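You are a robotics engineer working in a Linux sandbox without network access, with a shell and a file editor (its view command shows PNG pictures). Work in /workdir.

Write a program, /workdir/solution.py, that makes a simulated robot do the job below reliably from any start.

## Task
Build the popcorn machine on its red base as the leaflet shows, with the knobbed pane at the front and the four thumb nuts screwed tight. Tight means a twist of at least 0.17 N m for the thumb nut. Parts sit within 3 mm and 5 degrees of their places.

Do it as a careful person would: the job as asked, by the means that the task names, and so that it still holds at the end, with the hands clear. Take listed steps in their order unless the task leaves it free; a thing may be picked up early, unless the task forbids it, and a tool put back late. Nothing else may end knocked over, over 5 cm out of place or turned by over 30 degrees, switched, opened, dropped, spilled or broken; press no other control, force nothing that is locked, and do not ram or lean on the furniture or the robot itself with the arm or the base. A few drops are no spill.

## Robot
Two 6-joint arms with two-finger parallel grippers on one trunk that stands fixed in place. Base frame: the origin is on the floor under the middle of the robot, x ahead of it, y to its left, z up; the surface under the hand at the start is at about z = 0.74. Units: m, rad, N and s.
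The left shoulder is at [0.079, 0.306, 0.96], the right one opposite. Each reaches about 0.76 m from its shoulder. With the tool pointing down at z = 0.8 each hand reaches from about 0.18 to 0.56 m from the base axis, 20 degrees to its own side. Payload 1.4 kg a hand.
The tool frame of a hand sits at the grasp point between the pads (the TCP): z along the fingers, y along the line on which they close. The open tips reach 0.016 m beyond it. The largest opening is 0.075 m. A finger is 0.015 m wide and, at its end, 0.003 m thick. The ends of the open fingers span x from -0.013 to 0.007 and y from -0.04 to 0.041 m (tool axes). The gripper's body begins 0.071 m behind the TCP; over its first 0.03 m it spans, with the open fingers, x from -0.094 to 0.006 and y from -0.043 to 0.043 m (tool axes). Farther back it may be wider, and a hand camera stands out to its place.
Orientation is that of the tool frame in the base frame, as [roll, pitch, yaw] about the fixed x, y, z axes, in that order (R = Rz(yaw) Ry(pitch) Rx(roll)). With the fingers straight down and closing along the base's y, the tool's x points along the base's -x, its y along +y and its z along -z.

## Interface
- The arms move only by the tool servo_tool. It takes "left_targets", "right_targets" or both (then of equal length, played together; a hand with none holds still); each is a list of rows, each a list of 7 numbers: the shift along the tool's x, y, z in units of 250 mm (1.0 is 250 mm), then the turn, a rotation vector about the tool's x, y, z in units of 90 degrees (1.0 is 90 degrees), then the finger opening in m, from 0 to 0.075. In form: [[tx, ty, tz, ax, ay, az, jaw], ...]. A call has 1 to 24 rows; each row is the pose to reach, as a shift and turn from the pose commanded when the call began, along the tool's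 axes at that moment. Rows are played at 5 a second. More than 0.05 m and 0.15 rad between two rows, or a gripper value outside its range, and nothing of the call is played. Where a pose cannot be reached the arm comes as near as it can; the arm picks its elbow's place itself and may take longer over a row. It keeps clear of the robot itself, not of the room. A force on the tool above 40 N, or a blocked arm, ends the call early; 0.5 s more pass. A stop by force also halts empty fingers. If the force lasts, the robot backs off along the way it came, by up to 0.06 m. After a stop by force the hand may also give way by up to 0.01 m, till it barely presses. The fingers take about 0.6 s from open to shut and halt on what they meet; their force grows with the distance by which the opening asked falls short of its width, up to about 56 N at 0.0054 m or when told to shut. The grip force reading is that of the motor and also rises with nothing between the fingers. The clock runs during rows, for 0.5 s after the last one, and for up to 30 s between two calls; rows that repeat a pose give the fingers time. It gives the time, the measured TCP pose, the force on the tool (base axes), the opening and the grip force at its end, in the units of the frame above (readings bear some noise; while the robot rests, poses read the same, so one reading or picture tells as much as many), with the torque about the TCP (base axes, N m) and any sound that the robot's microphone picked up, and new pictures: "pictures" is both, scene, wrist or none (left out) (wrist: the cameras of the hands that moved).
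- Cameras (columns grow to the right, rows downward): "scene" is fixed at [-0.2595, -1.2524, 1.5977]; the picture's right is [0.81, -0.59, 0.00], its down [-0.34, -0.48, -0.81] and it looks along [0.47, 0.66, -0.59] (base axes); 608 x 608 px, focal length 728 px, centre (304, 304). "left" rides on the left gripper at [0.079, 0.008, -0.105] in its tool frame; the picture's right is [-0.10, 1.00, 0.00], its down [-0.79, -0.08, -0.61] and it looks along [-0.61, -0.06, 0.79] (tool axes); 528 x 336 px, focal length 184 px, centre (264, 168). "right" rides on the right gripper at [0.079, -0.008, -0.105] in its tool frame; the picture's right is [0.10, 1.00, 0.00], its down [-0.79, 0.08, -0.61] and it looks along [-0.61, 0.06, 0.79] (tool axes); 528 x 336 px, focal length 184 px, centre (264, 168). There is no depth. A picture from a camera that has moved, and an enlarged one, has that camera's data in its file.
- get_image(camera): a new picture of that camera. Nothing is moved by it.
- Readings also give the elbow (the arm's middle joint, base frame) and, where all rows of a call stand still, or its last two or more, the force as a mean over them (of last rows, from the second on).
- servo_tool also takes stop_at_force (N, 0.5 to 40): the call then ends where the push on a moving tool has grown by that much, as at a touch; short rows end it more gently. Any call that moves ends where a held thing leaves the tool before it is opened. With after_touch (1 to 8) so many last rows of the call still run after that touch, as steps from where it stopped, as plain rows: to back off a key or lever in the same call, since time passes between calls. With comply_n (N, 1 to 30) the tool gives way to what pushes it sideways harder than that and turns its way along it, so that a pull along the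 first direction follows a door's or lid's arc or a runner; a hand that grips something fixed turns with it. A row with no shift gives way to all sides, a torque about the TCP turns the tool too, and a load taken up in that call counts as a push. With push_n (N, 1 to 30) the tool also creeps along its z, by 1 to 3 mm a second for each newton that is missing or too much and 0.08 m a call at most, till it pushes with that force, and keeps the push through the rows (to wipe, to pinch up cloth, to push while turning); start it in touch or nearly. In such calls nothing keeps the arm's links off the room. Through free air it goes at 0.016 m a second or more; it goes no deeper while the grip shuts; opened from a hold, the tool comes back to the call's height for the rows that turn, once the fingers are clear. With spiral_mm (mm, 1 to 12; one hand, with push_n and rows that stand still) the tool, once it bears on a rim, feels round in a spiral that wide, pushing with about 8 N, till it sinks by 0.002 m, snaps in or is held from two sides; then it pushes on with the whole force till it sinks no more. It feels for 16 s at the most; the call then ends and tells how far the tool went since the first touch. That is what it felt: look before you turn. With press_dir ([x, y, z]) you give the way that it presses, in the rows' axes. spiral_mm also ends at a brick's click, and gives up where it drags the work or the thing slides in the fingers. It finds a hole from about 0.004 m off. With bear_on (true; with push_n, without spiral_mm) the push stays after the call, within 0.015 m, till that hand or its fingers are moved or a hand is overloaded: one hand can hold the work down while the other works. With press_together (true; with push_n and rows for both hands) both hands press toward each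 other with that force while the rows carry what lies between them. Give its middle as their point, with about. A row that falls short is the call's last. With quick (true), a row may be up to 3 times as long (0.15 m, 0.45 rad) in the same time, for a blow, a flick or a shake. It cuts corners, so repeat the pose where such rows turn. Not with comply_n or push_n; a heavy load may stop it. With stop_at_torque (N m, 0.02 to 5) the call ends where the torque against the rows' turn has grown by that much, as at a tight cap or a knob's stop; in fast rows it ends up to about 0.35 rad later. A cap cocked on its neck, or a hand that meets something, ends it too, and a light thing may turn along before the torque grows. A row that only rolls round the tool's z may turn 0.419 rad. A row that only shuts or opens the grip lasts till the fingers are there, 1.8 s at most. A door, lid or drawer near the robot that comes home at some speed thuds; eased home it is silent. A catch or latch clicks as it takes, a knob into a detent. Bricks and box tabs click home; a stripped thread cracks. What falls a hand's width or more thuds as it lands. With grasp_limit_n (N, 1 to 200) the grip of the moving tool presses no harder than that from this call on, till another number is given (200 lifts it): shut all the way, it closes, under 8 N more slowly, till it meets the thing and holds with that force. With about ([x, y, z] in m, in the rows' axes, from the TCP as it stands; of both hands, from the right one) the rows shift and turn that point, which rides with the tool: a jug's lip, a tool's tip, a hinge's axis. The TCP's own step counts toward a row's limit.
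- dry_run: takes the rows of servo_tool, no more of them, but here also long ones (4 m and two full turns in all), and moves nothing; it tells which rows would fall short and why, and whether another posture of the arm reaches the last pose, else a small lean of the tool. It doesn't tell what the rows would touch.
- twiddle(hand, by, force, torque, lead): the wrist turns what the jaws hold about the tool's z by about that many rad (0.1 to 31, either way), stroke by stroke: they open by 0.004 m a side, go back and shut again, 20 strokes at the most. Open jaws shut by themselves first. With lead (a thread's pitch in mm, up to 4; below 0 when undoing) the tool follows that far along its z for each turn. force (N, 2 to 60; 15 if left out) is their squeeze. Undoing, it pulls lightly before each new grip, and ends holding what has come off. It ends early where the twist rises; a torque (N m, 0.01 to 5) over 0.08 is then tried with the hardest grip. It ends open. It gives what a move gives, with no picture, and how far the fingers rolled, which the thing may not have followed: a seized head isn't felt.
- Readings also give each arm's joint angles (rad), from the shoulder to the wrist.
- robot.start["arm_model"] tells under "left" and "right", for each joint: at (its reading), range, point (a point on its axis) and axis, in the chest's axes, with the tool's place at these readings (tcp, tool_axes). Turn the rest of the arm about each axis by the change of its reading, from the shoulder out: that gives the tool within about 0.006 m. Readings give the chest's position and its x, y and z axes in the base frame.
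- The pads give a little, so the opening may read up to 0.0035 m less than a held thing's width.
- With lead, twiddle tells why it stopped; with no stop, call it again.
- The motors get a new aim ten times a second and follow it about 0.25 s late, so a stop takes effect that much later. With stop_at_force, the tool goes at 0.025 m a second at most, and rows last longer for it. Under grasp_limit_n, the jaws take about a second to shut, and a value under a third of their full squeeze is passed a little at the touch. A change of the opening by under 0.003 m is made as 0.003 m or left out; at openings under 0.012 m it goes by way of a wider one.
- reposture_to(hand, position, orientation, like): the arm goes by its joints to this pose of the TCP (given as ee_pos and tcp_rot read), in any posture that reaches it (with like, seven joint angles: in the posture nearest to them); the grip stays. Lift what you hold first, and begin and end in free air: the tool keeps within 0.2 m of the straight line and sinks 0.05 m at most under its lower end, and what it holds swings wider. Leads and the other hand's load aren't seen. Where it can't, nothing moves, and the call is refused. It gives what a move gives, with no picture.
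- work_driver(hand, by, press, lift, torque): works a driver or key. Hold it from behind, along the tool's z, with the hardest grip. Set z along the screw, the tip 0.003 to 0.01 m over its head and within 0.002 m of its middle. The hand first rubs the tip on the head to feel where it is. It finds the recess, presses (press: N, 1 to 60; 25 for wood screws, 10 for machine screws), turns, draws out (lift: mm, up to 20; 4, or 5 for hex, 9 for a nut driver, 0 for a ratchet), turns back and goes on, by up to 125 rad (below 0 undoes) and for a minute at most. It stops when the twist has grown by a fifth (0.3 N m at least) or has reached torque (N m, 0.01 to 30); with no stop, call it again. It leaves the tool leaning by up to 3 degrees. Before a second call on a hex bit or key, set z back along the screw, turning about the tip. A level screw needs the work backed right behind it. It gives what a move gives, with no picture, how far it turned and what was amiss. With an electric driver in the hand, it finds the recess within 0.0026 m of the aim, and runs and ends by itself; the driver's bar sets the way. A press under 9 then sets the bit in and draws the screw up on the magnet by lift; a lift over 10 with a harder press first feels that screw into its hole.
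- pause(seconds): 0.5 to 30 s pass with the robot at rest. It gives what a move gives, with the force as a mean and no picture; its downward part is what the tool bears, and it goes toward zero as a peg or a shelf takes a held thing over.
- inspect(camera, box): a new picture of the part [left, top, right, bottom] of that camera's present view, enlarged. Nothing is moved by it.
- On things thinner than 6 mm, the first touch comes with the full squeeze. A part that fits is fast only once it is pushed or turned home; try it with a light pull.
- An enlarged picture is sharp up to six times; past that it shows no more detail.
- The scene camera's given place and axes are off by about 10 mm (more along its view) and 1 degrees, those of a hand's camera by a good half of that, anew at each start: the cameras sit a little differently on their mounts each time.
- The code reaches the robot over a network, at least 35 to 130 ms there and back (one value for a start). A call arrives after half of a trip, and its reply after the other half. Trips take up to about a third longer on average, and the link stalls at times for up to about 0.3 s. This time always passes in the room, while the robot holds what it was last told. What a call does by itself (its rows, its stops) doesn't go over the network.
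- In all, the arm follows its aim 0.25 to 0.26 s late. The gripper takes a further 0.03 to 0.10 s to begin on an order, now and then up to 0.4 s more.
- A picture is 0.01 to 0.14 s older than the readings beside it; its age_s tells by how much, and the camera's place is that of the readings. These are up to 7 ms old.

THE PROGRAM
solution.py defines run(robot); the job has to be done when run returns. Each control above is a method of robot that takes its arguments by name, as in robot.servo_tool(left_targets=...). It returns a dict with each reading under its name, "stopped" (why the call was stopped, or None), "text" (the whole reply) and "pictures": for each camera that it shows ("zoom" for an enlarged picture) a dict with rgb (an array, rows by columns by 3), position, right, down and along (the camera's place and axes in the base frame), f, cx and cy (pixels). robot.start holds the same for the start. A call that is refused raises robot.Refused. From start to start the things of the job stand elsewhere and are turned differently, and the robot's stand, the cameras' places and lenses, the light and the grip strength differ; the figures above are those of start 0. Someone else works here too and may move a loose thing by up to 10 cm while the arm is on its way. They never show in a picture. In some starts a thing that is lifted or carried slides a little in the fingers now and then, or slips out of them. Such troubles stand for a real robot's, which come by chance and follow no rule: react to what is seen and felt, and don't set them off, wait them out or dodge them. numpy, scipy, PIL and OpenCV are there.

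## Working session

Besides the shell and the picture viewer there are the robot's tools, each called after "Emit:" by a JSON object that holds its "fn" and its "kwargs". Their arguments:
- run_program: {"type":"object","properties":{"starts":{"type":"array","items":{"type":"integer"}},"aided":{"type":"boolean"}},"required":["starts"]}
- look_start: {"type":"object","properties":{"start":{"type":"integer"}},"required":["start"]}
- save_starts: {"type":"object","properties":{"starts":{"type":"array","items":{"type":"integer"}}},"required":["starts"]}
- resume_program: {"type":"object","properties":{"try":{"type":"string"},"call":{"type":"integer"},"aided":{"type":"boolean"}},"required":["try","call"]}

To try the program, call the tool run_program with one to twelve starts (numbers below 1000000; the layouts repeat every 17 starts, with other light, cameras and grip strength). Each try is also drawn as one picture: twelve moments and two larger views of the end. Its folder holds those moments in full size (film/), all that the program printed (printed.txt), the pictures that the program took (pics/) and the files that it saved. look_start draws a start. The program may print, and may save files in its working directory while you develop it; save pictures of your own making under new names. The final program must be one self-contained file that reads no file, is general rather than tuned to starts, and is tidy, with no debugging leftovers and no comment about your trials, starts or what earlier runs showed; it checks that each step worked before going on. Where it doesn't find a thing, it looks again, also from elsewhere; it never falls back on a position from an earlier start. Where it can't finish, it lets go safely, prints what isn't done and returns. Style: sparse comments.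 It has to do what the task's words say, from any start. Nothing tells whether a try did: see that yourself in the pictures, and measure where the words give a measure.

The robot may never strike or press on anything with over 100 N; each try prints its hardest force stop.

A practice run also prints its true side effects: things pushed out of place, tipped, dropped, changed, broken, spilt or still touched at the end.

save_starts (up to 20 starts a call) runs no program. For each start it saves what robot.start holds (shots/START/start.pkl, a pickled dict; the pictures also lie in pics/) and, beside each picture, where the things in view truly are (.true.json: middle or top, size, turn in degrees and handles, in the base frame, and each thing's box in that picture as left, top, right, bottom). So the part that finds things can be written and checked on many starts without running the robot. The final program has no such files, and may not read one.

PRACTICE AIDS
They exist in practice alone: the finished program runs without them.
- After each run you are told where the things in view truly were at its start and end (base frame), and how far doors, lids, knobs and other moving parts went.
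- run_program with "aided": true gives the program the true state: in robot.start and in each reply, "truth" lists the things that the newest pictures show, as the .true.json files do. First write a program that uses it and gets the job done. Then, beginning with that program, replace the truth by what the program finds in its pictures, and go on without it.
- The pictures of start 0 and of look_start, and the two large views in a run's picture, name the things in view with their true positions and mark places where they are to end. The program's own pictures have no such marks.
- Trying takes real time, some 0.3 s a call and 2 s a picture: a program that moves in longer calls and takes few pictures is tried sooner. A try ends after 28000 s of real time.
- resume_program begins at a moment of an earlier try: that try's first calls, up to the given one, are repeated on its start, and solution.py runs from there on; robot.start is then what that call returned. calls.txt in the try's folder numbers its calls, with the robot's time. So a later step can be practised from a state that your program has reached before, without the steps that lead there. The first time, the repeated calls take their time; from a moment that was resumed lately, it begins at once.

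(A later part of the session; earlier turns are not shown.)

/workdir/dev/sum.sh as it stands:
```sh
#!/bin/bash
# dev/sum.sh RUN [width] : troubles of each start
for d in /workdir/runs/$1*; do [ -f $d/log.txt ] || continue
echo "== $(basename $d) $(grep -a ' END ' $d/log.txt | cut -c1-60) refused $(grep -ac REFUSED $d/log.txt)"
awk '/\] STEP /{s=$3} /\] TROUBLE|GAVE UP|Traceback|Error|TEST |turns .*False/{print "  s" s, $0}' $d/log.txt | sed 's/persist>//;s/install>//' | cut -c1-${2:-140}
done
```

Emit:
{"fn": "run_program", "kwargs": {"starts": [205,211,212,214,215,216,217,218,219,220,221,222], "aided": true}}

```text
start 205: the program ran to its end; ended at 607 s after 431 calls; force stops 0; side effects: none; picture: runs/041_start205/film.png
truly, at the start (base frame, m): popcorn machine base middle [0.485, -0.112, 0.792], turned 149.0 degrees; steel pan middle [0.335, -0.521, 0.75], turned 7.0 degrees; heater ring middle [0.303, -0.344, 0.751], turned -150.0 degrees; popping pot middle [0.589, -0.314, 0.764], turned -160.0 degrees; brass stirrer middle [0.299, -0.143, 0.757], turned -88.0 degrees; popping pot lid middle [0.442, -0.314, 0.755], turned -61.0 degrees; corner post middle [0.39, 0.255, 0.833], turned -90.0 degrees; corner post middle [0.45, 0.255, 0.833], turned -90.0 degrees; corner post middle [0.51, 0.255, 0.833], turned -90.0 degrees; corner post middle [0.57, 0.255, 0.833], turned -90.0 degrees; wide pane middle [0.58, 0.1, 0.809], turned -90.0 degrees; narrow pane middle [0.53, 0.1, 0.809], turned -90.0 degrees; narrow pane middle [0.48, 0.1, 0.809], turned -90.0 degrees; serving pane middle [0.424, 0.1, 0.809], turned -90.0 degrees; machine roof middle [0.552, -0.49, 0.754], turned -174.0 degrees; popcorn sign middle [0.38, 0.1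, 0.784], turned -90.0 degrees
truly, at the end (base frame, m): popcorn machine base middle [0.485, -0.112, 0.792], turned 149.0 degrees; steel pan middle [0.483, -0.116, 0.796], turned -31.0 degrees; heater ring middle [0.483, -0.114, 0.8], turned -45.0 degrees; popping pot middle [0.483, -0.116, 0.835], turned -145.0 degrees; brass stirrer middle [0.483, -0.124, 0.832], turned -90.0 degrees; popping pot lid middle [0.482, -0.115, 0.868], turned 0.0 degrees; corner post middle [0.39, 0.255, 0.833], turned -90.0 degrees; corner post middle [0.45, 0.255, 0.833], turned -90.0 degrees; corner post middle [0.51, 0.255, 0.833], turned -90.0 degrees; corner post middle [0.57, 0.255, 0.833], turned -90.0 degrees; wide pane middle [0.58, 0.1, 0.809], turned -90.0 degrees; narrow pane middle [0.53, 0.1, 0.809], turned -90.0 degrees; narrow pane middle [0.48, 0.1, 0.809], turned -90.0 degrees; serving pane middle [0.424, 0.1, 0.809], turned -90.0 degrees; machine roof middle [0.552, -0.49, 0.754], turned -174.0 degrees; popcorn sign middle [0.38, 0.1, 0.784], turned -90.0 degrees
Setback: the heater is not where it was
Setback: the lid is not where it was

start 211: the program ran to its end; ended at 591 s after 426 calls; force stops 0; side effects: none; picture: runs/041_start211/film.png
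truly, at the start (base frame, m): popcorn machine base middle [0.574, -0.171, 0.792], turned -108.0 degrees; steel pan middle [0.383, -0.592, 0.75], turned 5.0 degrees; heater ring middle [0.351, -0.47, 0.751], turned -53.0 degrees; popping pot middle [0.685, -0.371, 0.764], turned -122.0 degrees; brass stirrer middle [0.353, -0.232, 0.757], turned 79.0 degrees; popping pot lid middle [0.488, -0.381, 0.755], turned -95.0 degrees; corner post middle [0.44, 0.205, 0.833], turned -90.0 degrees; corner post middle [0.5, 0.205, 0.833], turned -90.0 degrees; corner post middle [0.56, 0.205, 0.833], turned -90.0 degrees; corner post middle [0.62, 0.205, 0.833], turned -90.0 degrees; wide pane middle [0.63, 0.05, 0.809], turned -90.0 degrees; narrow pane middle [0.58, 0.05, 0.809], turned -90.0 degrees; narrow pane middle [0.53, 0.05, 0.809], turned -90.0 degrees; serving pane middle [0.474, 0.05, 0.809], turned -90.0 degrees; machine roof middle [0.618, -0.587, 0.754], turned 108.0 degrees; popcorn sign middle [0.43, 0.05, 0.784], turned -90.0 degrees
truly, at the end (base frame, m): popcorn machine base middle [0.574, -0.171, 0.792], turned -108.0 degrees; steel pan middle [0.576, -0.171, 0.796], turned 72.0 degrees; heater ring middle [0.577, -0.171, 0.8], turned -24.0 degrees; popping pot middle [0.577, -0.173, 0.835], turned -106.0 degrees; popping pot lid middle [0.577, -0.174, 0.868], turned -41.0 degrees; corner post middle [0.44, 0.205, 0.833], turned -90.0 degrees; corner post middle [0.5, 0.205, 0.833], turned -90.0 degrees; corner post middle [0.56, 0.205, 0.833], turned -90.0 degrees; corner post middle [0.62, 0.205, 0.833], turned -90.0 degrees; wide pane middle [0.63, 0.05, 0.809], turned -90.0 degrees; narrow pane middle [0.58, 0.05, 0.809], turned -90.0 degrees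; narrow pane middle [0.53, 0.05, 0.809], turned -90.0 degrees; serving pane middle [0.474, 0.05, 0.809], turned -90.0 degrees; machine roof middle [0.618, -0.587, 0.754], turned 108.0 degrees; popcorn sign middle [0.43, 0.05, 0.784], turned -90.0 degrees; kernel cup middle [0.344, -0.086, 0.761], turned 116.0 degrees
Setback: the heater is not where it was
Setback: the lid is not where it was

start 212: the program ran to its end; ended at 914 s after 706 calls; force stops 0; side effects: none; picture: runs/041_start212/film.png
truly, at the start (base frame, m): popcorn machine base middle [0.461, -0.157, 0.792], turned -95.0 degrees; steel pan middle [0.316, -0.551, 0.75], turned 26.0 degrees; heater ring middle [0.293, -0.421, 0.751], turned -131.0 degrees; popping pot middle [0.621, -0.37, 0.764], turned -101.0 degrees; brass stirrer middle [0.297, -0.337, 0.757], turned 87.0 degrees; popping pot lid middle [0.46, -0.372, 0.755], turned -64.0 degrees; corner post middle [0.39, 0.205, 0.833], turned -90.0 degrees; corner post middle [0.45, 0.205, 0.833], turned -90.0 degrees; corner post middle [0.51, 0.205, 0.833], turned -90.0 degrees; corner post middle [0.57, 0.205, 0.833], turned -90.0 degrees; wide pane middle [0.58, 0.05, 0.809], turned -90.0 degrees; narrow pane middle [0.53, 0.05, 0.809], turned -90.0 degrees; narrow pane middle [0.48, 0.05, 0.809], turned -90.0 degrees; serving pane middle [0.424, 0.05, 0.809], turned -90.0 degrees; machine roof middle [0.521, -0.605, 0.754], turned 77.0 degrees; popcorn sign middle [0.38, 0.05, 0.784], turned -90.0 degrees
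truly, at the end (base frame, m): popcorn machine base middle [0.461, -0.157, 0.792], turned -95.0 degrees; steel pan middle [0.463, -0.157, 0.796], turned 85.0 degrees; popping pot middle [0.463, -0.157, 0.835], turned -85.0 degrees; brass stirrer middle [0.373, -0.276, 0.751], turned -4.0 degrees; popping pot lid middle [0.463, -0.157, 0.868], turned -25.0 degrees; corner post middle [0.39, 0.205, 0.833], turned -90.0 degrees; corner post middle [0.45, 0.205, 0.833], turned -90.0 degrees; corner post middle [0.51, 0.205, 0.833], turned -90.0 degrees; corner post middle [0.57, 0.205, 0.833], turned -90.0 degrees; wide pane middle [0.58, 0.05, 0.809], turned -90.0 degrees; narrow pane middle [0.53, 0.05, 0.809], turned -90.0 degrees; narrow pane middle [0.48, 0.05, 0.809], turned -90.0 degrees; serving pane middle [0.424, 0.05, 0.809], turned -90.0 degrees; machine roof middle [0.521, -0.605, 0.754], turned 77.0 degrees; popcorn sign middle [0.38, 0.05, 0.784], turned -90.0 degrees; kernel cup middle [0.29, -0.205, 0.761], turned 61.0 degrees
Setback: the heater is not where it was
Setback: the stirrer is not where it was
Setback: the stirrer was not found again
Setback: the stirrer was not found again
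Setback: the stirrer was not found again
Setback: the stirrer could not be brought within reach
Setback: the stirrer could not be brought within reach
Setback: the stirrer could not be brought within reach
Setback: the stirrer could not be brought within reach
Setback: the stirrer could not be brought within reach
Setback: the stirrer could not be brought within reach
Setback: the stirrer could not be brought within reach
Setback: the stirrer could not be brought within reach

start 214: the program ran to its end; ended at 490 s after 310 calls; force stops 0; side effects: none; picture: runs/041_start214/film.png
truly, at the start (base frame, m): popcorn machine base middle [0.474, -0.117, 0.792], turned -91.0 degrees; steel pan middle [0.339, -0.581, 0.75], turned -117.0 degrees; heater ring middle [0.296, -0.354, 0.751], turned 156.0 degrees; popping pot middle [0.575, -0.336, 0.764], turned -34.0 degrees; brass stirrer middle [0.653, -0.116, 0.757], turned 52.0 degrees; popping pot lid middle [0.441, -0.345, 0.755], turned -83.0 degrees; corner post middle [0.39, 0.255, 0.833], turned -90.0 degrees; corner post middle [0.45, 0.255, 0.833], turned -90.0 degrees; corner post middle [0.51, 0.255, 0.833], turned -90.0 degrees; corner post middle [0.57, 0.255, 0.833], turned -90.0 degrees; wide pane middle [0.58, 0.1, 0.809], turned -90.0 degrees; narrow pane middle [0.53, 0.1, 0.809], turned -90.0 degrees; narrow pane middle [0.48, 0.1, 0.809], turned -90.0 degrees; serving pane middle [0.424, 0.1, 0.809], turned -90.0 degrees; machine roof middle [0.577, -0.572, 0.754], turned 104.0 degrees; popcorn sign middle [0.38, 0.1, 0.784], turned -90.0 degrees
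truly, at the end (base frame, m): popcorn machine base middle [0.474, -0.117, 0.792], turned -91.0 degrees; steel pan middle [0.477, -0.117, 0.796], turned 89.0 degrees; heater ring middle [0.477, -0.117, 0.8], turned 178.0 degrees; popping pot middle [0.575, -0.336, 0.764], turned -34.0 degrees; brass stirrer middle [0.653, -0.116, 0.757], turned 52.0 degrees; popping pot lid middle [0.441, -0.345, 0.755], turned -83.0 degrees; corner post middle [0.39, 0.255, 0.833], turned -90.0 degrees; corner post middle [0.45, 0.255, 0.833], turned -90.0 degrees; corner post middle [0.51, 0.255, 0.833], turned -90.0 degrees; corner post middle [0.57, 0.255, 0.833], turned -90.0 degrees; wide pane middle [0.58, 0.1, 0.809], turned -90.0 degrees; narrow pane middle [0.53, 0.1, 0.809], turned -90.0 degrees; narrow pane middle [0.48, 0.1, 0.809], turned -90.0 degrees; serving pane middle [0.424, 0.1, 0.809], turned -90.0 degrees; machine roof middle [0.577, -0.572, 0.754], turned 104.0 degrees; popcorn sign middle [0.38, 0.1, 0.784], turned -90.0 degrees
Setback: the heater is not where it was

start 215: the program ran to its end; ended at 489 s after 318 calls; force stops 0; side effects: none; picture: runs/041_start215/film.png
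truly, at the start (base frame, m): popcorn machine base middle [0.514, -0.107, 0.792], turned -93.0 degrees; steel pan middle [0.381, -0.529, 0.75], turned 104.0 degrees; heater ring middle [0.369, -0.36, 0.751], turned 92.0 degrees; popping pot middle [0.635, -0.365, 0.764], turned -20.0 degrees; brass stirrer middle [0.359, -0.25, 0.757], turned -88.0 degrees; popping pot lid middle [0.464, -0.371, 0.755], turned 84.0 degrees; corner post middle [0.44, 0.255, 0.833], turned -90.0 degrees; corner post middle [0.5, 0.255, 0.833], turned -90.0 degrees; corner post middle [0.56, 0.255, 0.833], turned -90.0 degrees; corner post middle [0.62, 0.255, 0.833], turned -90.0 degrees; wide pane middle [0.63, 0.1, 0.809], turned -90.0 degrees; narrow pane middle [0.58, 0.1, 0.809], turned -90.0 degrees; narrow pane middle [0.53, 0.1, 0.809], turned -90.0 degrees; serving pane middle [0.474, 0.1, 0.809], turned -90.0 degrees; machine roof middle [0.584, -0.548, 0.754], turned 0.0 degrees; popcorn sign middle [0.43, 0.1, 0.784], turned -90.0 degrees
truly, at the end (base frame, m): popcorn machine base middle [0.514, -0.107, 0.792], turned -93.0 degrees; steel pan middle [0.517, -0.106, 0.796], turned -93.0 degrees; heater ring middle [0.517, -0.107, 0.8], turned 153.0 degrees; popping pot middle [0.635, -0.365, 0.764], turned -20.0 degrees; brass stirrer middle [0.359, -0.25, 0.757], turned -88.0 degrees; popping pot lid middle [0.461, -0.373, 0.755], turned 85.0 degrees; corner post middle [0.44, 0.255, 0.833], turned -90.0 degrees; corner post middle [0.5, 0.255, 0.833], turned -90.0 degrees; corner post middle [0.56, 0.255, 0.833], turned -90.0 degrees; corner post middle [0.62, 0.255, 0.833], turned -90.0 degrees; wide pane middle [0.63, 0.1, 0.809], turned -90.0 degrees; narrow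 pane middle [0.58, 0.1, 0.809], turned -90.0 degrees; narrow pane middle [0.53, 0.1, 0.809], turned -90.0 degrees; serving pane middle [0.474, 0.1, 0.809], turned -90.0 degrees; machine roof middle [0.584, -0.548, 0.754], turned 0.0 degrees; popcorn sign middle [0.43, 0.1, 0.784], turned -90.0 degrees
Setback: the heater is not where it was

start 216: the program ran to its end; ended at 523 s after 346 calls; force stops 0; side effects: none; picture: runs/041_start216/film.png
truly, at the start (base frame, m): popcorn machine base middle [0.577, -0.175, 0.792], turned -75.0 degrees; steel pan middle [0.387, -0.547, 0.75], turned -127.0 degrees; heater ring middle [0.366, -0.096, 0.751], turned 161.0 degrees; popping pot middle [0.642, -0.387, 0.764], turned -58.0 degrees; brass stirrer middle [0.348, -0.388, 0.757], turned -27.0 degrees; popping pot lid middle [0.45, -0.371, 0.755], turned -91.0 degrees; corner post middle [0.44, 0.205, 0.833], turned -90.0 degrees; corner post middle [0.5, 0.205, 0.833], turned -90.0 degrees; corner post middle [0.56, 0.205, 0.833], turned -90.0 degrees; corner post middle [0.62, 0.205, 0.833], turned -90.0 degrees; wide pane middle [0.63, 0.05, 0.809], turned -90.0 degrees; narrow pane middle [0.58, 0.05, 0.809], turned -90.0 degrees; narrow pane middle [0.53, 0.05, 0.809], turned -90.0 degrees; serving pane middle [0.474, 0.05, 0.809], turned -90.0 degrees; machine roof middle [0.6, -0.586, 0.754], turned 10.0 degrees; popcorn sign middle [0.43, 0.05, 0.784], turned -90.0 degrees
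truly, at the end (base frame, m): popcorn machine base middle [0.577, -0.175, 0.792], turned -75.0 degrees; steel pan middle [0.581, -0.174, 0.796], turned -75.0 degrees; heater ring middle [0.579, -0.175, 0.8], turned 127.0 degrees; popping pot middle [0.642, -0.387, 0.764], turned -58.0 degrees; brass stirrer middle [0.348, -0.388, 0.757], turned -27.0 degrees; popping pot lid middle [0.45, -0.371, 0.755], turned -91.0 degrees; corner post middle [0.44, 0.205, 0.833], turned -90.0 degrees; corner post middle [0.5, 0.205, 0.833], turned -90.0 degrees; corner post middle [0.56, 0.205, 0.833], turned -90.0 degrees; corner post middle [0.62, 0.205, 0.833], turned -90.0 degrees; wide pane middle [0.63, 0.05, 0.809], turned -90.0 degrees; narrow pane middle [0.58, 0.05, 0.809], turned -90.0 degrees; narrow pane middle [0.53, 0.05, 0.809], turned -90.0 degrees; serving pane middle [0.474, 0.05, 0.809], turned -90.0 degrees; machine roof middle [0.6, -0.586, 0.754], turned 10.0 degrees; popcorn sign middle [0.43, 0.05, 0.784], turned -90.0 degrees
Setback: the heater is not where it was

start 217: the program ran to its end; ended at 601 s after 420 calls; force stops 0; side effects: none; picture: runs/041_start217/film.png
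truly, at the start (base frame, m): popcorn machine base middle [0.544, -0.102, 0.792], turned 9.0 degrees; steel pan middle [0.312, -0.499, 0.75], turned -50.0 degrees; heater ring middle [0.32, -0.176, 0.751], turned -118.0 degrees; popping pot middle [0.605, -0.274, 0.764], turned 96.0 degrees; brass stirrer middle [0.307, -0.302, 0.757], turned 28.0 degrees; popping pot lid middle [0.479, -0.295, 0.755], turned -94.0 degrees; corner post middle [0.39, 0.255, 0.833], turned -90.0 degrees; corner post middle [0.45, 0.255, 0.833], turned -90.0 degrees; corner post middle [0.51, 0.255, 0.833], turned -90.0 degrees; corner post middle [0.57, 0.255, 0.833], turned -90.0 degrees; wide pane middle [0.58, 0.1, 0.809], turned -90.0 degrees; narrow pane middle [0.53, 0.1, 0.809], turned -90.0 degrees; narrow pane middle [0.48, 0.1, 0.809], turned -90.0 degrees; serving pane middle [0.424, 0.1, 0.809], turned -90.0 degrees; machine roof middle [0.54, -0.525, 0.754], turned 133.0 degrees; popcorn sign middle [0.38, 0.1, 0.784], turned -90.0 degrees
truly, at the end (base frame, m): popcorn machine base middle [0.544, -0.102, 0.792], turned 9.0 degrees; steel pan middle [0.543, -0.1, 0.796], turned 9.0 degrees; heater ring middle [0.544, -0.099, 0.8], turned -94.0 degrees; popping pot middle [0.543, -0.099, 0.835], turned 110.0 degrees; popping pot lid middle [0.542, -0.099, 0.868], turned -71.0 degrees; corner post middle [0.39, 0.255, 0.833], turned -90.0 degrees; corner post middle [0.45, 0.255, 0.833], turned -90.0 degrees; corner post middle [0.51, 0.255, 0.833], turned -90.0 degrees; corner post middle [0.57, 0.255, 0.833], turned -90.0 degrees; wide pane middle [0.58, 0.1, 0.809], turned -90.0 degrees; narrow pane middle [0.53, 0.1, 0.809], turned -90.0 degrees; narrow pane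 middle [0.48, 0.1, 0.809], turned -90.0 degrees; serving pane middle [0.424, 0.1, 0.809], turned -90.0 degrees; machine roof middle [0.54, -0.525, 0.754], turned 133.0 degrees; popcorn sign middle [0.38, 0.1, 0.784], turned -90.0 degrees; kernel cup middle [0.307, -0.067, 0.761], turned -82.0 degrees
Setback: the heater is not where it was
Setback: the lid is not where it was

start 218: the program ran to its end; ended at 615 s after 431 calls; force stops 0; side effects: none; picture: runs/041_start218/film.png
truly, at the start (base frame, m): popcorn machine base middle [0.514, -0.173, 0.792], turned -75.0 degrees; steel pan middle [0.334, -0.637, 0.75], turned -73.0 degrees; heater ring middle [0.309, -0.462, 0.751], turned -2.0 degrees; popping pot middle [0.547, -0.381, 0.764], turned -88.0 degrees; brass stirrer middle [0.317, -0.126, 0.757], turned -84.0 degrees; popping pot lid middle [0.339, -0.335, 0.755], turned -86.0 degrees; corner post middle [0.39, 0.205, 0.833], turned -90.0 degrees; corner post middle [0.45, 0.205, 0.833], turned -90.0 degrees; corner post middle [0.51, 0.205, 0.833], turned -90.0 degrees; corner post middle [0.57, 0.205, 0.833], turned -90.0 degrees; wide pane middle [0.58, 0.05, 0.809], turned -90.0 degrees; narrow pane middle [0.53, 0.05, 0.809], turned -90.0 degrees; narrow pane middle [0.48, 0.05, 0.809], turned -90.0 degrees; serving pane middle [0.424, 0.05, 0.809], turned -90.0 degrees; machine roof middle [0.541, -0.587, 0.754], turned -165.0 degrees; popcorn sign middle [0.38, 0.05, 0.784], turned -90.0 degrees
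truly, at the end (base frame, m): popcorn machine base middle [0.514, -0.173, 0.792], turned -75.0 degrees; steel pan middle [0.516, -0.171, 0.796], turned -75.0 degrees; heater ring middle [0.517, -0.171, 0.8], turned 45.0 degrees; popping pot middle [0.517, -0.172, 0.835], turned -15.0 degrees; brass stirrer middle [0.519, -0.18, 0.832], turned -76.0 degrees; popping pot lid middle [0.517, -0.172, 0.868], turned -61.0 degrees; corner post middle [0.39, 0.205, 0.833], turned -90.0 degrees; corner post middle [0.45, 0.205, 0.833], turned -90.0 degrees; corner post middle [0.51, 0.205, 0.833], turned -90.0 degrees; corner post middle [0.57, 0.205, 0.833], turned -90.0 degrees; wide pane middle [0.58, 0.05, 0.809], turned -90.0 degrees; narrow pane middle [0.53, 0.05, 0.809], turned -90.0 degrees; narrow pane middle [0.48, 0.05, 0.809], turned -90.0 degrees; serving pane middle [0.424, 0.05, 0.809], turned -90.0 degrees; machine roof middle [0.541, -0.587, 0.754], turned -165.0 degrees; popcorn sign middle [0.38, 0.05, 0.784], turned -90.0 degrees
Setback: the pot is not where it was
Setback: the stirrer is not where it was

start 219: the program ran to its end; ended at 1101 s after 800 calls; force stops 0; side effects: none; picture: runs/041_start219/film.png
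truly, at the start (base frame, m): popcorn machine base middle [0.467, -0.21, 0.792], turned -98.0 degrees; steel pan middle [0.313, -0.636, 0.75], turned -149.0 degrees; heater ring middle [0.289, -0.413, 0.751], turned 112.0 degrees; popping pot middle [0.569, -0.392, 0.764], turned -72.0 degrees; brass stirrer middle [0.312, -0.162, 0.757], turned -98.0 degrees; popping pot lid middle [0.427, -0.428, 0.755], turned -56.0 degrees; corner post middle [0.39, 0.155, 0.833], turned -90.0 degrees; corner post middle [0.45, 0.155, 0.833], turned -90.0 degrees; corner post middle [0.51, 0.155, 0.833], turned -90.0 degrees; corner post middle [0.57, 0.155, 0.833], turned -90.0 degrees; wide pane middle [0.58, 0.0, 0.809], turned -90.0 degrees; narrow pane middle [0.53, 0.0, 0.809], turned -90.0 degrees; narrow pane middle [0.48, 0.0, 0.809], turned -90.0 degrees; serving pane middle [0.424, 0.0, 0.809], turned -90.0 degrees; machine roof middle [0.512, -0.616, 0.754], turned -92.0 degrees; popcorn sign middle [0.38, 0.0, 0.784], turned -90.0 degrees
truly, at the end (base frame, m): popcorn machine base middle [0.467, -0.21, 0.792], turned -98.0 degrees; steel pan middle [0.469, -0.21, 0.796], turned -98.0 degrees; heater ring middle [0.364, -0.392, 0.766], turned 64.0 degrees; popping pot middle [0.469, -0.211, 0.833], turned -51.0 degrees; brass stirrer middle [0.463, -0.205, 0.83], turned 142.0 degrees; popping pot lid middle [0.468, -0.212, 0.866], turned 14.0 degrees; corner post middle [0.39, 0.155, 0.833], turned -90.0 degrees; corner post middle [0.45, 0.155, 0.833], turned -90.0 degrees; corner post middle [0.51, 0.155, 0.833], turned -90.0 degrees; corner post middle [0.57, 0.155, 0.833], turned -90.0 degrees; wide pane middle [0.58, 0.0, 0.809], turned -90.0 degrees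; narrow pane middle [0.53, 0.0, 0.809], turned -90.0 degrees; narrow pane middle [0.48, 0.0, 0.809], turned -90.0 degrees; serving pane middle [0.424, 0.0, 0.809], turned -90.0 degrees; machine roof middle [0.512, -0.616, 0.754], turned -92.0 degrees; popcorn sign middle [0.38, 0.0, 0.784], turned -90.0 degrees
Setback: the heater is not where it was
Setback: the heater was not found again
Setback: the heater could not be brought within reach
Setback: the heater could not be brought within reach
Setback: the heater could not be brought within reach
Setback: the heater could not be brought within reach
Setback: the heater could not be brought within reach
Setback: the heater could not be brought within reach
Setback: the heater could not be brought within reach
Setback: the heater could not be brought within reach
Setback: the heater could not be brought within reach
Setback: the heater could not be brought within reach
Setback: the stirrer is not where it was
Setback: the lid does not sit right
Setback: the lid does not sit right
Setback: the lid does not sit right
Setback: the lid does not sit right
Setback: the lid does not sit right

start 220: the program ran to its end; ended at 2399 s after 1749 calls; force stops 1, the hardest at 40 N; side effects: none; picture: runs/041_start220/film.png
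truly, at the start (base frame, m): popcorn machine base middle [0.477, -0.03, 0.792], turned -90.0 degrees; steel pan middle [0.33, -0.478, 0.75], turned -21.0 degrees; heater ring middle [0.305, -0.109, 0.751], turned -96.0 degrees; popping pot middle [0.649, 0.01, 0.764], turned 24.0 degrees; brass stirrer middle [0.446, -0.325, 0.757], turned -82.0 degrees; popping pot lid middle [0.434, -0.218, 0.755], turned -84.0 degrees; corner post middle [0.39, 0.355, 0.833], turned -90.0 degrees; corner post middle [0.45, 0.355, 0.833], turned -90.0 degrees; corner post middle [0.51, 0.355, 0.833], turned -90.0 degrees; corner post middle [0.57, 0.355, 0.833], turned -90.0 degrees; wide pane middle [0.58, 0.2, 0.809], turned -90.0 degrees; narrow pane middle [0.53, 0.2, 0.809], turned -90.0 degrees; narrow pane middle [0.48, 0.2, 0.809], turned -90.0 degrees; serving pane middle [0.424, 0.2, 0.809], turned -90.0 degrees; machine roof middle [0.541, -0.481, 0.754], turned -13.0 degrees; popcorn sign middle [0.38, 0.2, 0.784], turned -90.0 degrees
truly, at the end (base frame, m): popcorn machine base middle [0.354, -0.358, 0.792], turned -141.0 degrees; steel pan middle [0.356, -0.359, 0.796], turned 39.0 degrees; heater ring middle [0.531, -0.273, 0.765], turned 140.0 degrees; popping pot middle [0.355, -0.361, 0.833], turned 15.0 degrees; popping pot lid middle [0.354, -0.361, 0.866], turned 17.0 degrees; corner post middle [0.39, 0.355, 0.833], turned -90.0 degrees; corner post middle [0.45, 0.355, 0.833], turned -90.0 degrees; corner post middle [0.51, 0.355, 0.833], turned -90.0 degrees; corner post middle [0.57, 0.355, 0.833], turned -90.0 degrees; wide pane middle [0.58, 0.2, 0.809], turned -90.0 degrees; narrow pane middle [0.53, 0.2, 0.809], turned -90.0 degrees; narrow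 pane middle [0.48, 0.2, 0.809], turned -90.0 degrees; serving pane middle [0.424, 0.2, 0.809], turned -90.0 degrees; machine roof middle [0.544, -0.486, 0.754], turned -13.0 degrees; popcorn sign middle [0.38, 0.2, 0.784], turned -90.0 degrees; kernel cup middle [0.297, 0.003, 0.761], turned -126.0 degrees
Setback: the heater is not where it was
Setback: the heater is not where it was
Setback: the heater was not found again
Setback: the heater was not found again
Setback: the heater was not found again
Setback: the heater was not found again
Setback: the heater was not found again
Setback: the heater was not found again
Setback: the heater was not found again
Setback: the heater could not be brought within reach
Setback: the heater could not be brought within reach
Setback: the heater could not be brought within reach
Setback: the lid is not where it was
Setback: the lid does not sit right
Setback: the lid does not sit right
Setback: the lid does not sit right
Setback: the lid does not sit right
Setback: the lid does not sit right

start 221: the program ran to its end; ended at 621 s after 444 calls; force stops 0; side effects: none; picture: runs/041_start221/film.png
truly, at the start (base frame, m): popcorn machine base middle [0.471, -0.227, 0.792], turned -89.0 degrees; steel pan middle [0.291, -0.678, 0.75], turned 122.0 degrees; heater ring middle [0.269, -0.346, 0.751], turned -139.0 degrees; popping pot middle [0.661, -0.219, 0.764], turned -75.0 degrees; brass stirrer middle [0.539, -0.409, 0.757], turned -62.0 degrees; popping pot lid middle [0.398, -0.419, 0.755], turned -101.0 degrees; corner post middle [0.34, 0.155, 0.833], turned -90.0 degrees; corner post middle [0.4, 0.155, 0.833], turned -90.0 degrees; corner post middle [0.46, 0.155, 0.833], turned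 -90.0 degrees; corner post middle [0.52, 0.155, 0.833], turned -90.0 degrees; wide pane middle [0.53, 0.0, 0.809], turned -90.0 degrees; narrow pane middle [0.48, 0.0, 0.809], turned -90.0 degrees; narrow pane middle [0.43, 0.0, 0.809], turned -90.0 degrees; serving pane middle [0.374, 0.0, 0.809], turned -90.0 degrees; machine roof middle [0.492, -0.61, 0.754], turned -95.0 degrees; popcorn sign middle [0.33, 0.0, 0.784], turned -90.0 degrees
truly, at the end (base frame, m): popcorn machine base middle [0.471, -0.227, 0.792], turned -89.0 degrees; steel pan middle [0.473, -0.228, 0.796], turned -89.0 degrees; heater ring middle [0.474, -0.227, 0.8], turned -60.0 degrees; popping pot middle [0.474, -0.227, 0.835], turned -20.0 degrees; popping pot lid middle [0.473, -0.226, 0.868], turned -44.0 degrees; corner post middle [0.34, 0.155, 0.833], turned -90.0 degrees; corner post middle [0.4, 0.155, 0.833], turned -90.0 degrees; corner post middle [0.46, 0.155, 0.833], turned -90.0 degrees; corner post middle [0.52, 0.155, 0.833], turned -90.0 degrees; wide pane middle [0.53, 0.0, 0.809], turned -90.0 degrees; narrow pane middle [0.48, 0.0, 0.809], turned -90.0 degrees; narrow pane middle [0.43, 0.0, 0.809], turned -90.0 degrees; serving pane middle [0.374, 0.0, 0.809], turned -90.0 degrees; machine roof middle [0.492, -0.61, 0.754], turned -95.0 degrees; popcorn sign middle [0.33, 0.0, 0.784], turned -90.0 degrees; kernel cup middle [0.241, -0.264, 0.761], turned -174.0 degrees
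Setback: the pot is not where it was
Setback: the lid is not where it was

start 222: the program ran to its end; ended at 562 s after 418 calls; force stops 0; side effects: none; picture: runs/041_start222/film.png
truly, at the start (base frame, m): popcorn machine base middle [0.485, -0.112, 0.792], turned 149.0 degrees; steel pan middle [0.335, -0.521, 0.75], turned 7.0 degrees; heater ring middle [0.303, -0.344, 0.751], turned -150.0 degrees; popping pot middle [0.589, -0.314, 0.764], turned -160.0 degrees; brass stirrer middle [0.299, -0.143, 0.757], turned -88.0 degrees; popping pot lid middle [0.442, -0.314, 0.755], turned -61.0 degrees; corner post middle [0.39, 0.255, 0.833], turned -90.0 degrees; corner post middle [0.45, 0.255, 0.833], turned -90.0 degrees; corner post middle [0.51, 0.255, 0.833], turned -90.0 degrees; corner post middle [0.57, 0.255, 0.833], turned -90.0 degrees; wide pane middle [0.58, 0.1, 0.809], turned -90.0 degrees; narrow pane middle [0.53, 0.1, 0.809], turned -90.0 degrees; narrow pane middle [0.48, 0.1, 0.809], turned -90.0 degrees; serving pane middle [0.424, 0.1, 0.809], turned -90.0 degrees; machine roof middle [0.552, -0.49, 0.754], turned -174.0 degrees; popcorn sign middle [0.38, 0.1, 0.784], turned -90.0 degrees
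truly, at the end (base frame, m): popcorn machine base middle [0.485, -0.112, 0.792], turned 149.0 degrees; steel pan middle [0.484, -0.116, 0.796], turned -31.0 degrees; heater ring middle [0.483, -0.115, 0.8], turned -118.0 degrees; popping pot middle [0.484, -0.115, 0.835], turned -138.0 degrees; brass stirrer middle [0.483, -0.123, 0.832], turned -87.0 degrees; popping pot lid middle [0.484, -0.114, 0.868], turned -46.0 degrees; corner post middle [0.39, 0.255, 0.833], turned -90.0 degrees; corner post middle [0.45, 0.255, 0.833], turned -90.0 degrees; corner post middle [0.51, 0.255, 0.833], turned -90.0 degrees; corner post middle [0.57, 0.255, 0.833], turned -90.0 degrees; wide pane middle [0.58, 0.1, 0.809], turned -90.0 degrees; narrow pane middle [0.53, 0.1, 0.809], turned -90.0 degrees; narrow pane middle [0.48, 0.1, 0.809], turned -90.0 degrees; serving pane middle [0.424, 0.1, 0.809], turned -90.0 degrees; machine roof middle [0.552, -0.49, 0.754], turned -174.0 degrees; popcorn sign middle [0.38, 0.1, 0.784], turned -90.0 degrees
Setback: the heater is not where it was
Setback: the stirrer is not where it was
```

```bash
cd /workdir; dev/sum.sh 041 170 | grep -v "TROUBLE.*brought\|sit right" | cut -c1-190; grep -a "heap\|TEST UP\|TIPPED\|turn over" runs/041*/log.txt | cut -c9-150
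```

```text
== 041_start205 [431] END wall 858 cpu 136 sim 607 refused 0
  s1 [176] TEST DROP heater 2 0 lid [ 463.8 -373.   787.2]
  s1 [180] TEST FELL [('heater ring', array([ 476., -385.,  751.]), 0)]
  s1 [182] TROUBLE the heater is not where it was fetch>pick>grip>send>send:755
  s4 [352] TEST DROP lid 2 6 roof [ 496.1 -500.3  793.3]
  s4 [356] TEST FELL [('popping pot lid', array([ 499., -513.,  777.]), 23)]
  s4 [358] TROUBLE the lid is not where it was fetch>pick>grip>send>send:755
== 041_start211 [426] END wall 790 cpu 117 sim 591 refused 0
  s1 [173] TEST DROP heater 2 0 lid [ 476.5 -348.6  781. ]
  s1 [177] TEST FELL [('heater ring', array([ 474., -328.,  757.]), 14)]
  s1 [179] TROUBLE the heater is not where it was fetch>pick>grip>send>send:755
  s4 [349] TEST DROP lid 2 0 roof [ 591.6 -549.3  785.7]
  s4 [353] TEST FELL [('popping pot lid', array([ 586., -546.,  777.]), 22)]
  s4 [355] TROUBLE the lid is not where it was fetch>pick>grip>send>send:755
== 041_start212 [706] END wall 959 cpu 132 sim 914 refused 0
  s1 [172] TEST DROP heater 1 0 stirrer [ 321.4 -363.1  790.1]
  s1 [176] TEST FELL [('heater ring', array([ 340., -371.,  757.]), 13)]
  s1 [178] TROUBLE the heater is not where it was fetch>pick>grip>send>send:755
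  s3 [311] TEST DROP stirrer 2 0 lid [ 428.4 -333.4  785.5]
  s3 [315] TEST FELL [('brass stirrer', array([ 373., -276.,  751.]), 113)]
  s3 [317] TROUBLE the stirrer is not where it was fetch>pick>grip>send>send:755
  s3 [426] TROUBLE the stirrer was not found again refind>search:2399
  s3 [534] TROUBLE the stirrer was not found again refind>search:2399
  s3 [642] TROUBLE the stirrer was not found again refind>search:2399
  s3 [664] GAVE UP 3 the stirrer could not be brought within reach
== 041_start214 [310] END wall 694 cpu 96 sim 490 refused 0
  s [121] TEST TIP
  s [153] TEST TIPPED 1.0
  s [154] TEST TIP
  s [185] TEST TIPPED 1.0
  s [186] TEST UPRIGHT 0.9999848668945938 wall 516 cpu 74 sim 293
  s1 [241] TEST DROP heater 2 0 lid [ 399.7 -308.2  782.4]
  s1 [245] TEST FELL [('heater ring', array([ 407., -306.,  757.]), 15)]
  s1 [247] TROUBLE the heater is not where it was fetch>pick>grip>send>send:755
== 041_start215 [318] END wall 686 cpu 97 sim 489 refused 0
  s [120] TEST TIP
  s [152] TEST TIPPED 1.0
  s [153] TEST TIP
  s [193] TEST TIPPED 1.0
  s [194] TEST UPRIGHT 0.9999948681852816 wall 512 cpu 74 sim 303
  s1 [249] TEST DROP heater 2 0 lid [ 503.7 -339.8  801.9]
  s1 [253] TEST FELL [('heater ring', array([ 519., -325.,  751.]), 0)]
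  s1 [255] TROUBLE the heater is not where it was fetch>pick>grip>send>send:755
== 041_start216 [346] END wall 713 cpu 108 sim 523 refused 0
  s [122] TEST TIP
  s [155] TEST TIPPED 1.0
  s [156] TEST TIP
  s [187] TEST TIPPED 1.0
  s [188] TEST UPRIGHT 0.9999966388457309 wall 471 cpu 73 sim 282
  s1 [268] TEST DROP heater 2 0 nut [359.5  13.5 799.4]
  s1 [272] TEST FELL [('heater ring', array([362.,   7., 751.]), 0)]
  s1 [274] TROUBLE the heater is not where it was fetch>pick>grip>send>send:755
== 041_start217 [420] END wall 823 cpu 118 sim 601 refused 0
  s1 [175] TEST DROP heater 2 2 nut [406.5 -82.3 792.8]
  s1 [179] TEST FELL [('heater ring', array([406., -84., 751.]), 0)]
  s1 [181] TROUBLE the heater is not where it was fetch>pick>grip>send>send:755
  s4 [336] TEST DROP lid 2 0 roof [ 559.5 -489.1  797.3]
  s4 [340] TEST FELL [('popping pot lid', array([ 575., -468.,  768.]), 12)]
  s4 [342] TROUBLE the lid is not where it was fetch>pick>grip>send>send:755
== 041_start218 [431] END wall 826 cpu 122 sim 615 refused 0
  s2 [236] TEST DROP pot 2 0 lid [ 294.  -318.8  793.6]
  s2 [240] TEST FELL [('popping pot', array([ 297., -311.,  779.]), 25)]
  s2 [242] TROUBLE the pot is not where it was fetch>pick>grip>send>send:755
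  s3 [321] TEST DROP stirrer 2 2 nut [293.6  -2.7 783.1]
  s3 [325] TEST FELL [('brass stirrer', array([283.,   2., 757.]), 0)]
  s3 [327] TROUBLE the stirrer is not where it was fetch>pick>grip>send>send:755
== 041_start219 [800] END wall 1184 cpu 172 sim 1101 refused 0
  s1 [182] TEST DROP heater 2 0 lid [ 390.7 -405.3  799.7]
  s1 [186] TEST FELL [('heater ring', array([ 364., -392.,  766.]), 90)]
  s1 [188] TROUBLE the heater is not where it was fetch>pick>grip>send>send:755
  s1 [325] TROUBLE the heater was not found again refind>search:2399
  s1 [362] GAVE UP 1 the heater could not be brought within reach
  s3 [423] TEST DROP stirrer 2 0 nut [281.3  -6.1 781.3]
  s3 [427] TEST FELL [('brass stirrer', array([306.,  -4., 757.]), 0)]
  s3 [429] TROUBLE the stirrer is not where it was fetch>pick>grip>send>send:755
== 041_start220 [1749] END wall 2080 cpu 312 sim 2399 refused 0
  s1 [187] TEST DROP heater 2 0 lid [ 449.9 -186.2  797.5]
  s1 [191] TEST FELL [('heater ring', array([ 489., -185.,  766.]), 90)]
  s1 [193] TROUBLE the heater is not where it was fetch>pick>grip>send>send:755
  s1 [225] TROUBLE the heater is not where it was fetch>pick>pick>grasp:1570
  s1 [361] TROUBLE the heater was not found again refind>search:2399
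  s1 [501] TROUBLE the heater was not found again refind>search:2399
  s1 [640] TROUBLE the heater was not found again refind>search:2399
  s1 [766] TROUBLE the heater was not found again refind>search:2399
  s1 [893] TROUBLE the heater was not found again refind>search:2399
  s1 [1020] TROUBLE the heater was not found again refind>search:2399
  s1 [1152] TROUBLE the heater was not found again refind>search:2399
  s1 [1184] GAVE UP 1 the heater could not be brought within reach
  s4 [1427] TEST DROP lid 2 0 heater [390.9   8.7 793.3]
  s4 [1431] TEST FELL [('popping pot lid', array([392.,   3., 755.]), 0)]
  s4 [1433] TROUBLE the lid is not where it was fetch>pick>grip>send>send:755
== 041_start221 [444] END wall 817 cpu 105 sim 621 refused 0
  s2 [246] TEST DROP pot 2 2 stirrer [ 491.4 -437.6  790.3]
  s2 [250] TEST FELL [('popping pot', array([ 493., -444.,  764.]), 0)]
  s2 [252] TROUBLE the pot is not where it was fetch>relay>pick>grip>send>send:755
  s4 [374] TEST DROP lid 2 1 roof [ 445.6 -591.   781.9]
  s4 [378] TEST FELL [('popping pot lid', array([ 429., -585.,  763.]), 0)]
  s4 [380] TROUBLE the lid is not where it was fetch>pick>grip>send>send:755
== 041_start222 [418] END wall 787 cpu 108 sim 562 refused 0
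  s1 [175] TEST DROP heater 2 0 lid [ 456.7 -368.4  786. ]
  s1 [179] TEST FELL [('heater ring', array([ 465., -365.,  751.]), 0)]
  s1 [181] TROUBLE the heater is not where it was fetch>pick>grip>send>send:755
  s3 [311] TEST DROP stirrer 2 0 lid [ 374.  -334.7  797.7]
  s3 [315] TEST FELL [('brass stirrer', array([ 341., -362.,  757.]), 0)]
  s3 [317] TROUBLE the stirrer is not where it was fetch>pick>grip>send>send:755
_start205/log.txt:[201] heap roof [ 546.5 -495.5  740.1] 0.9999699416951492
_start205/log.txt:[204] heap lid [ 437.4 -318.1  738.5] 0.9997451830231937
_start205/log.txt:[208] heap heater [ 470.5 -390.1  742.3] 0.9966480834926772
_start205/log.txt:[381] heap roof [ 545.7 -496.3  740.2] 0.9999412072805228
_start205/log.txt:[385] heap lid [ 493.1 -513.3  761.4] 0.9294041741246772
_start211/log.txt:[198] heap lid [ 488.9 -385.9  738.6] 0.9998510090437622
_start211/log.txt:[202] heap heater [ 474.2 -331.7  748.6] 0.978574519095012
_start211/log.txt:[378] heap roof [ 617.2 -591.5  740.9] 0.9999188836874453
_start211/log.txt:[382] heap lid [ 592.9 -549.4  762.4] 0.9280244183129428
_start212/log.txt:[197] heap stirrer [ 295.6 -343.7  737.2] 0.9995889468720718
_start212/log.txt:[201] heap heater [ 336.9 -371.3  747.6] 0.9943839640166017
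_start212/log.txt:[652] heap lid [ 460.  -373.7  738.6] 0.999981701183407
_start212/log.txt:[656] heap stirrer [ 457.1 -370.   733.1] 0.985738108209636
_start214/log.txt:[121] turn over right 16.8 0.0 82.0 44.0 38.0 [264.1 -98.4 766.7]
_start214/log.txt:[153] TEST TIPPED 1.0
_start214/log.txt:[154] turn over right 16.75 0.0 82.0 44.0 38.0 [ 282.4 -183.8  766.4]
_start214/log.txt:[185] TEST TIPPED 1.0
_start214/log.txt:[186] TEST UPRIGHT 0.9999848668945938 wall 516 cpu 74 sim 293
_start214/log.txt:[266] heap lid [ 430.2 -346.6  739.1] 0.9993202744418983
_start214/log.txt:[270] heap heater [ 399.1 -309.7  752.6] 0.9576044276827239
_start215/log.txt:[120] turn over right 16.99 0.0 82.0 44.0 38.0 [ 427.3 -686.5  765.9]
_start215/log.txt:[152] TEST TIPPED 1.0
_start215/log.txt:[153] turn over right 16.71 0.0 82.0 44.0 38.0 [ 369.  -127.9  765.1]
_start215/log.txt:[193] TEST TIPPED 1.0
_start215/log.txt:[194] TEST UPRIGHT 0.9999948681852816 wall 512 cpu 74 sim 303
_start215/log.txt:[274] heap lid [ 462.  -368.3  737.2] 0.9999665935448989
_start215/log.txt:[278] heap heater [ 515.1 -322.   740.9] 0.9998263029829236
_start216/log.txt:[122] turn over right 16.72 0.0 82.0 44.0 38.0 [ 361.3 -279.1  765.7]
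_start216/log.txt:[155] TEST TIPPED 1.0
_start216/log.txt:[156] turn over right 16.76 0.0 82.0 44.0 38.0 [ 412.3 -267.7  766. ]
_start216/log.txt:[187] TEST TIPPED 1.0
_start216/log.txt:[188] TEST UPRIGHT 0.9999966388457309 wall 471 cpu 73 sim 282
_start216/log.txt:[291] heap nut [334.3 -22.7 745.4] 0.9998092535834574
_start216/log.txt:[295] heap heater [361.3   5.3 738.1] 0.9999724333598776
_start217/log.txt:[192] heap nut [372.9 -60.2 743.7] 0.9999957969259914
_start217/log.txt:[196] heap heater [405.9 -84.6 743.2] 0.9998159624581989
_start217/log.txt:[361] heap roof [ 540.  -528.2  738.9] 0.9999151383049206
_start217/log.txt:[365] heap lid [ 574.  -473.4  751. ] 0.9770619676253763
_start218/log.txt:[261] heap lid [ 332.9 -338.2  741. ] 0.9987356178308487
_start218/log.txt:[265] heap pot [ 300.9 -318.9  756.9] 0.9115700967833199
_start218/log.txt:[344] heap nut [257.5  -6.6 745.1] 0.9999071415795993
_start218/log.txt:[348] heap stirrer [280.2   2.1 735.2] 0.9998913268313522
_start219/log.txt:[352] heap heater [ 420.8 -128.4  742.9] 0.9967337528100784
_start219/log.txt:[447] heap nut [323.8   0.6 742. ] 0.9999188073718871
_start219/log.txt:[451] heap stirrer [301.5   8.2 737.4] 0.9999258389682505
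_start220/log.txt:[212] heap lid [ 432.5 -220.9  737.6] 0.999962870370804
_start220/log.txt:[218] heap heater [ 482.1 -192.   743.4] 0.9986624142702273
_start220/log.txt:[1181] heap heater [431.3  43.2 744.5] 0.9710973842477838
_start220/log.txt:[1453] heap heater [431.3  43.2 744.5] 0.9710973842477838
_start220/log.txt:[1457] heap lid [392.    2.6 740.7] 0.9999849582033998
_start221/log.txt:[271] heap stirrer [ 533.5 -406.   737. ] 0.9999009266253434
_start221/log.txt:[275] heap pot [ 488.6 -448.8  737.2] 0.9998613464726755
_start221/log.txt:[399] heap roof [ 486.  -615.3  741. ] 0.9999775812484796
_start221/log.txt:[403] heap lid [ 423.7 -589.9  748.6] 0.9997840166610544
_start222/log.txt:[199] heap lid [ 383.4 -285.   737.7] 0.9990110721674479
_start222/log.txt:[336] heap stirrer [ 342.8 -360.6  736.1] 0.9999903330338423
```

```bash
cd /workdir && for r in 212:317 219:188 220:193; do s=${r%:*}; n=${r#*:}; echo == $s; awk -v n=$n -F'[][]' '$2>=n && $2<n+75' runs/041_start$s/log.txt | grep -av "view \|CHECK" | cut -c1-150 | head -14; done; python - <<'E'
import cv2,glob,numpy as np
ims=[]
for s,n in((212,317),(219,188),(220,193)):
    fs=sorted(glob.glob('/workdir/runs/041_start%d/lost_*.png'%s)+glob.glob('/workdir/runs/041_start%d/posture_*.png'%s),key=lambda f:int(f[:-4].split('_')[-1]))
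    fs=[f for f in fs if int(f[:-4].split('_')[-1])>n][:3];print(fs)
    ims.append(np.hstack([cv2.resize(cv2.imread(f),(528,336)) for f in fs]))
cv2.imwrite('/workdir/tmp/x.png',np.vstack(ims))
E
```

```text
== 212
[317] TROUBLE the stirrer is not where it was persist>install>fetch>pick>grip>send>send:755
[322]    fit 0322_72 stirrer/r 0.00 0.00 [  -5.4  -18.1   11.6  247.4 -263.6  -22.1]
[329]    fit 0329_73 stirrer/l 0.00 0.00 [  -6.     0.5   11.3  220.6 -280.    17.3]
[332] locate stirrer [(np.float64(0.11), array([-100.8,   72.9,   -0.1]))]
[335] locate stirrer [(np.float64(0.06), array([ 3.7, 11.3,  0.1]))]
[337] locate stirrer [(np.float64(0.06), array([ 22.4, 522.5,  -0.7]))]
[381] locate stirrer [(np.float64(0.01), array([144.7, 553.6,  -0.5]))]
== 219
[188] TROUBLE the heater is not where it was persist>install>fetch>pick>grip>send>send:755
[193]    fit 0193_24 heater/r 0.00 0.12 [   2.8  -10.     9.2  228.  -258.7  -23.7]
[200]    fit 0200_25 heater/l 0.00 0.38 [   8.8   -6.7   11.5  254.6 -232.    -8. ]
[203] locate heater [(np.float64(0.08), array([-50.2, -39.5,   4. ]))]
[206] locate heater [(np.float64(0.07), array([41.7, 65.7, -4. ]))]
[207]    fit 0207_26 heater/r 0.00 0.35 [  19.1    9.3    8.2  226.9 -310.1  -15.7]
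[209] locate heater [(np.float64(0.08), array([104.2,   9.1,   0.3]))]
[212] locate heater [(np.float64(0.02), array([ 4.4, 34.4, -0.1]))]
[213]    fit 0213_27 heater/r 0.00 0.21 [  22.4   -1.     9.1  222.4 -232.6  -10.8]
[259] locate heater [(np.float64(0.1), array([ 91.7, 781.9,  -0.1]))]
[262] locate heater [(np.float64(0.11), array([-20.4,  55.1,   0. ]))]
== 220
[193] TROUBLE the heater is not where it was persist>install>fetch>pick>grip>send>send:755
[198]    fit 0198_24 heater/r 0.00 0.82 [   5.3   23.9   14.7  177.1 -196.6  -27.8]
[205]    fit 0205_25 heater/l 0.00 0.15 [ -10.4    7.1    7.8  252.3 -295.6   -6.2]
[208] locate heater [(np.float64(0.2), array([16.9, 29.3,  4.3]))]
[211] locate lid [(np.float64(0.71), array([-1.5, -2.7, -1.1]))]
[212]    fit 0212_26 lid/r 0.77 0.94 [ 0.2  0.1 -0.3 -0.1  0.5 -7.4]
[212] heap lid [ 432.5 -220.9  737.6] 0.999962870370804
[215] locate heater [(np.float64(0.13), array([ 6.4, -0.4, -3.5]))]
[216]    fit 0216_27 heater/r 0.00 0.74 [   2.     3.5    5.6  135.7 -235.7  -22.2]
[218] heap heater [ 482.1 -192.   743.4] 0.9986624142702273
[218] direct heater 0.85
[223]    fit 0223_28 heater/r 0.00 0.75 [   5.9    6.3    9.6  207.6 -237.    -1.7]
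[225] TROUBLE the heater is not where it was persist>install>fetch>pick>pick>grasp:1570
[230]    fit 0230_29 heater/r 0.00 0.48 [  -0.9    0.     2.5  182.9 -228.7   -8.5]
['/workdir/runs/041_start212/lost_321.png', '/workdir/runs/041_start212/lost_328.png', '/workdir/runs/041_start212/posture_335.png']
['/workdir/runs/041_start219/lost_192.png', '/workdir/runs/041_start219/lost_199.png', '/workdir/runs/041_start219/posture_206.png']
['/workdir/runs/041_start220/lost_197.png', '/workdir/runs/041_start220/lost_204.png', '/workdir/runs/041_start220/posture_211.png']
```

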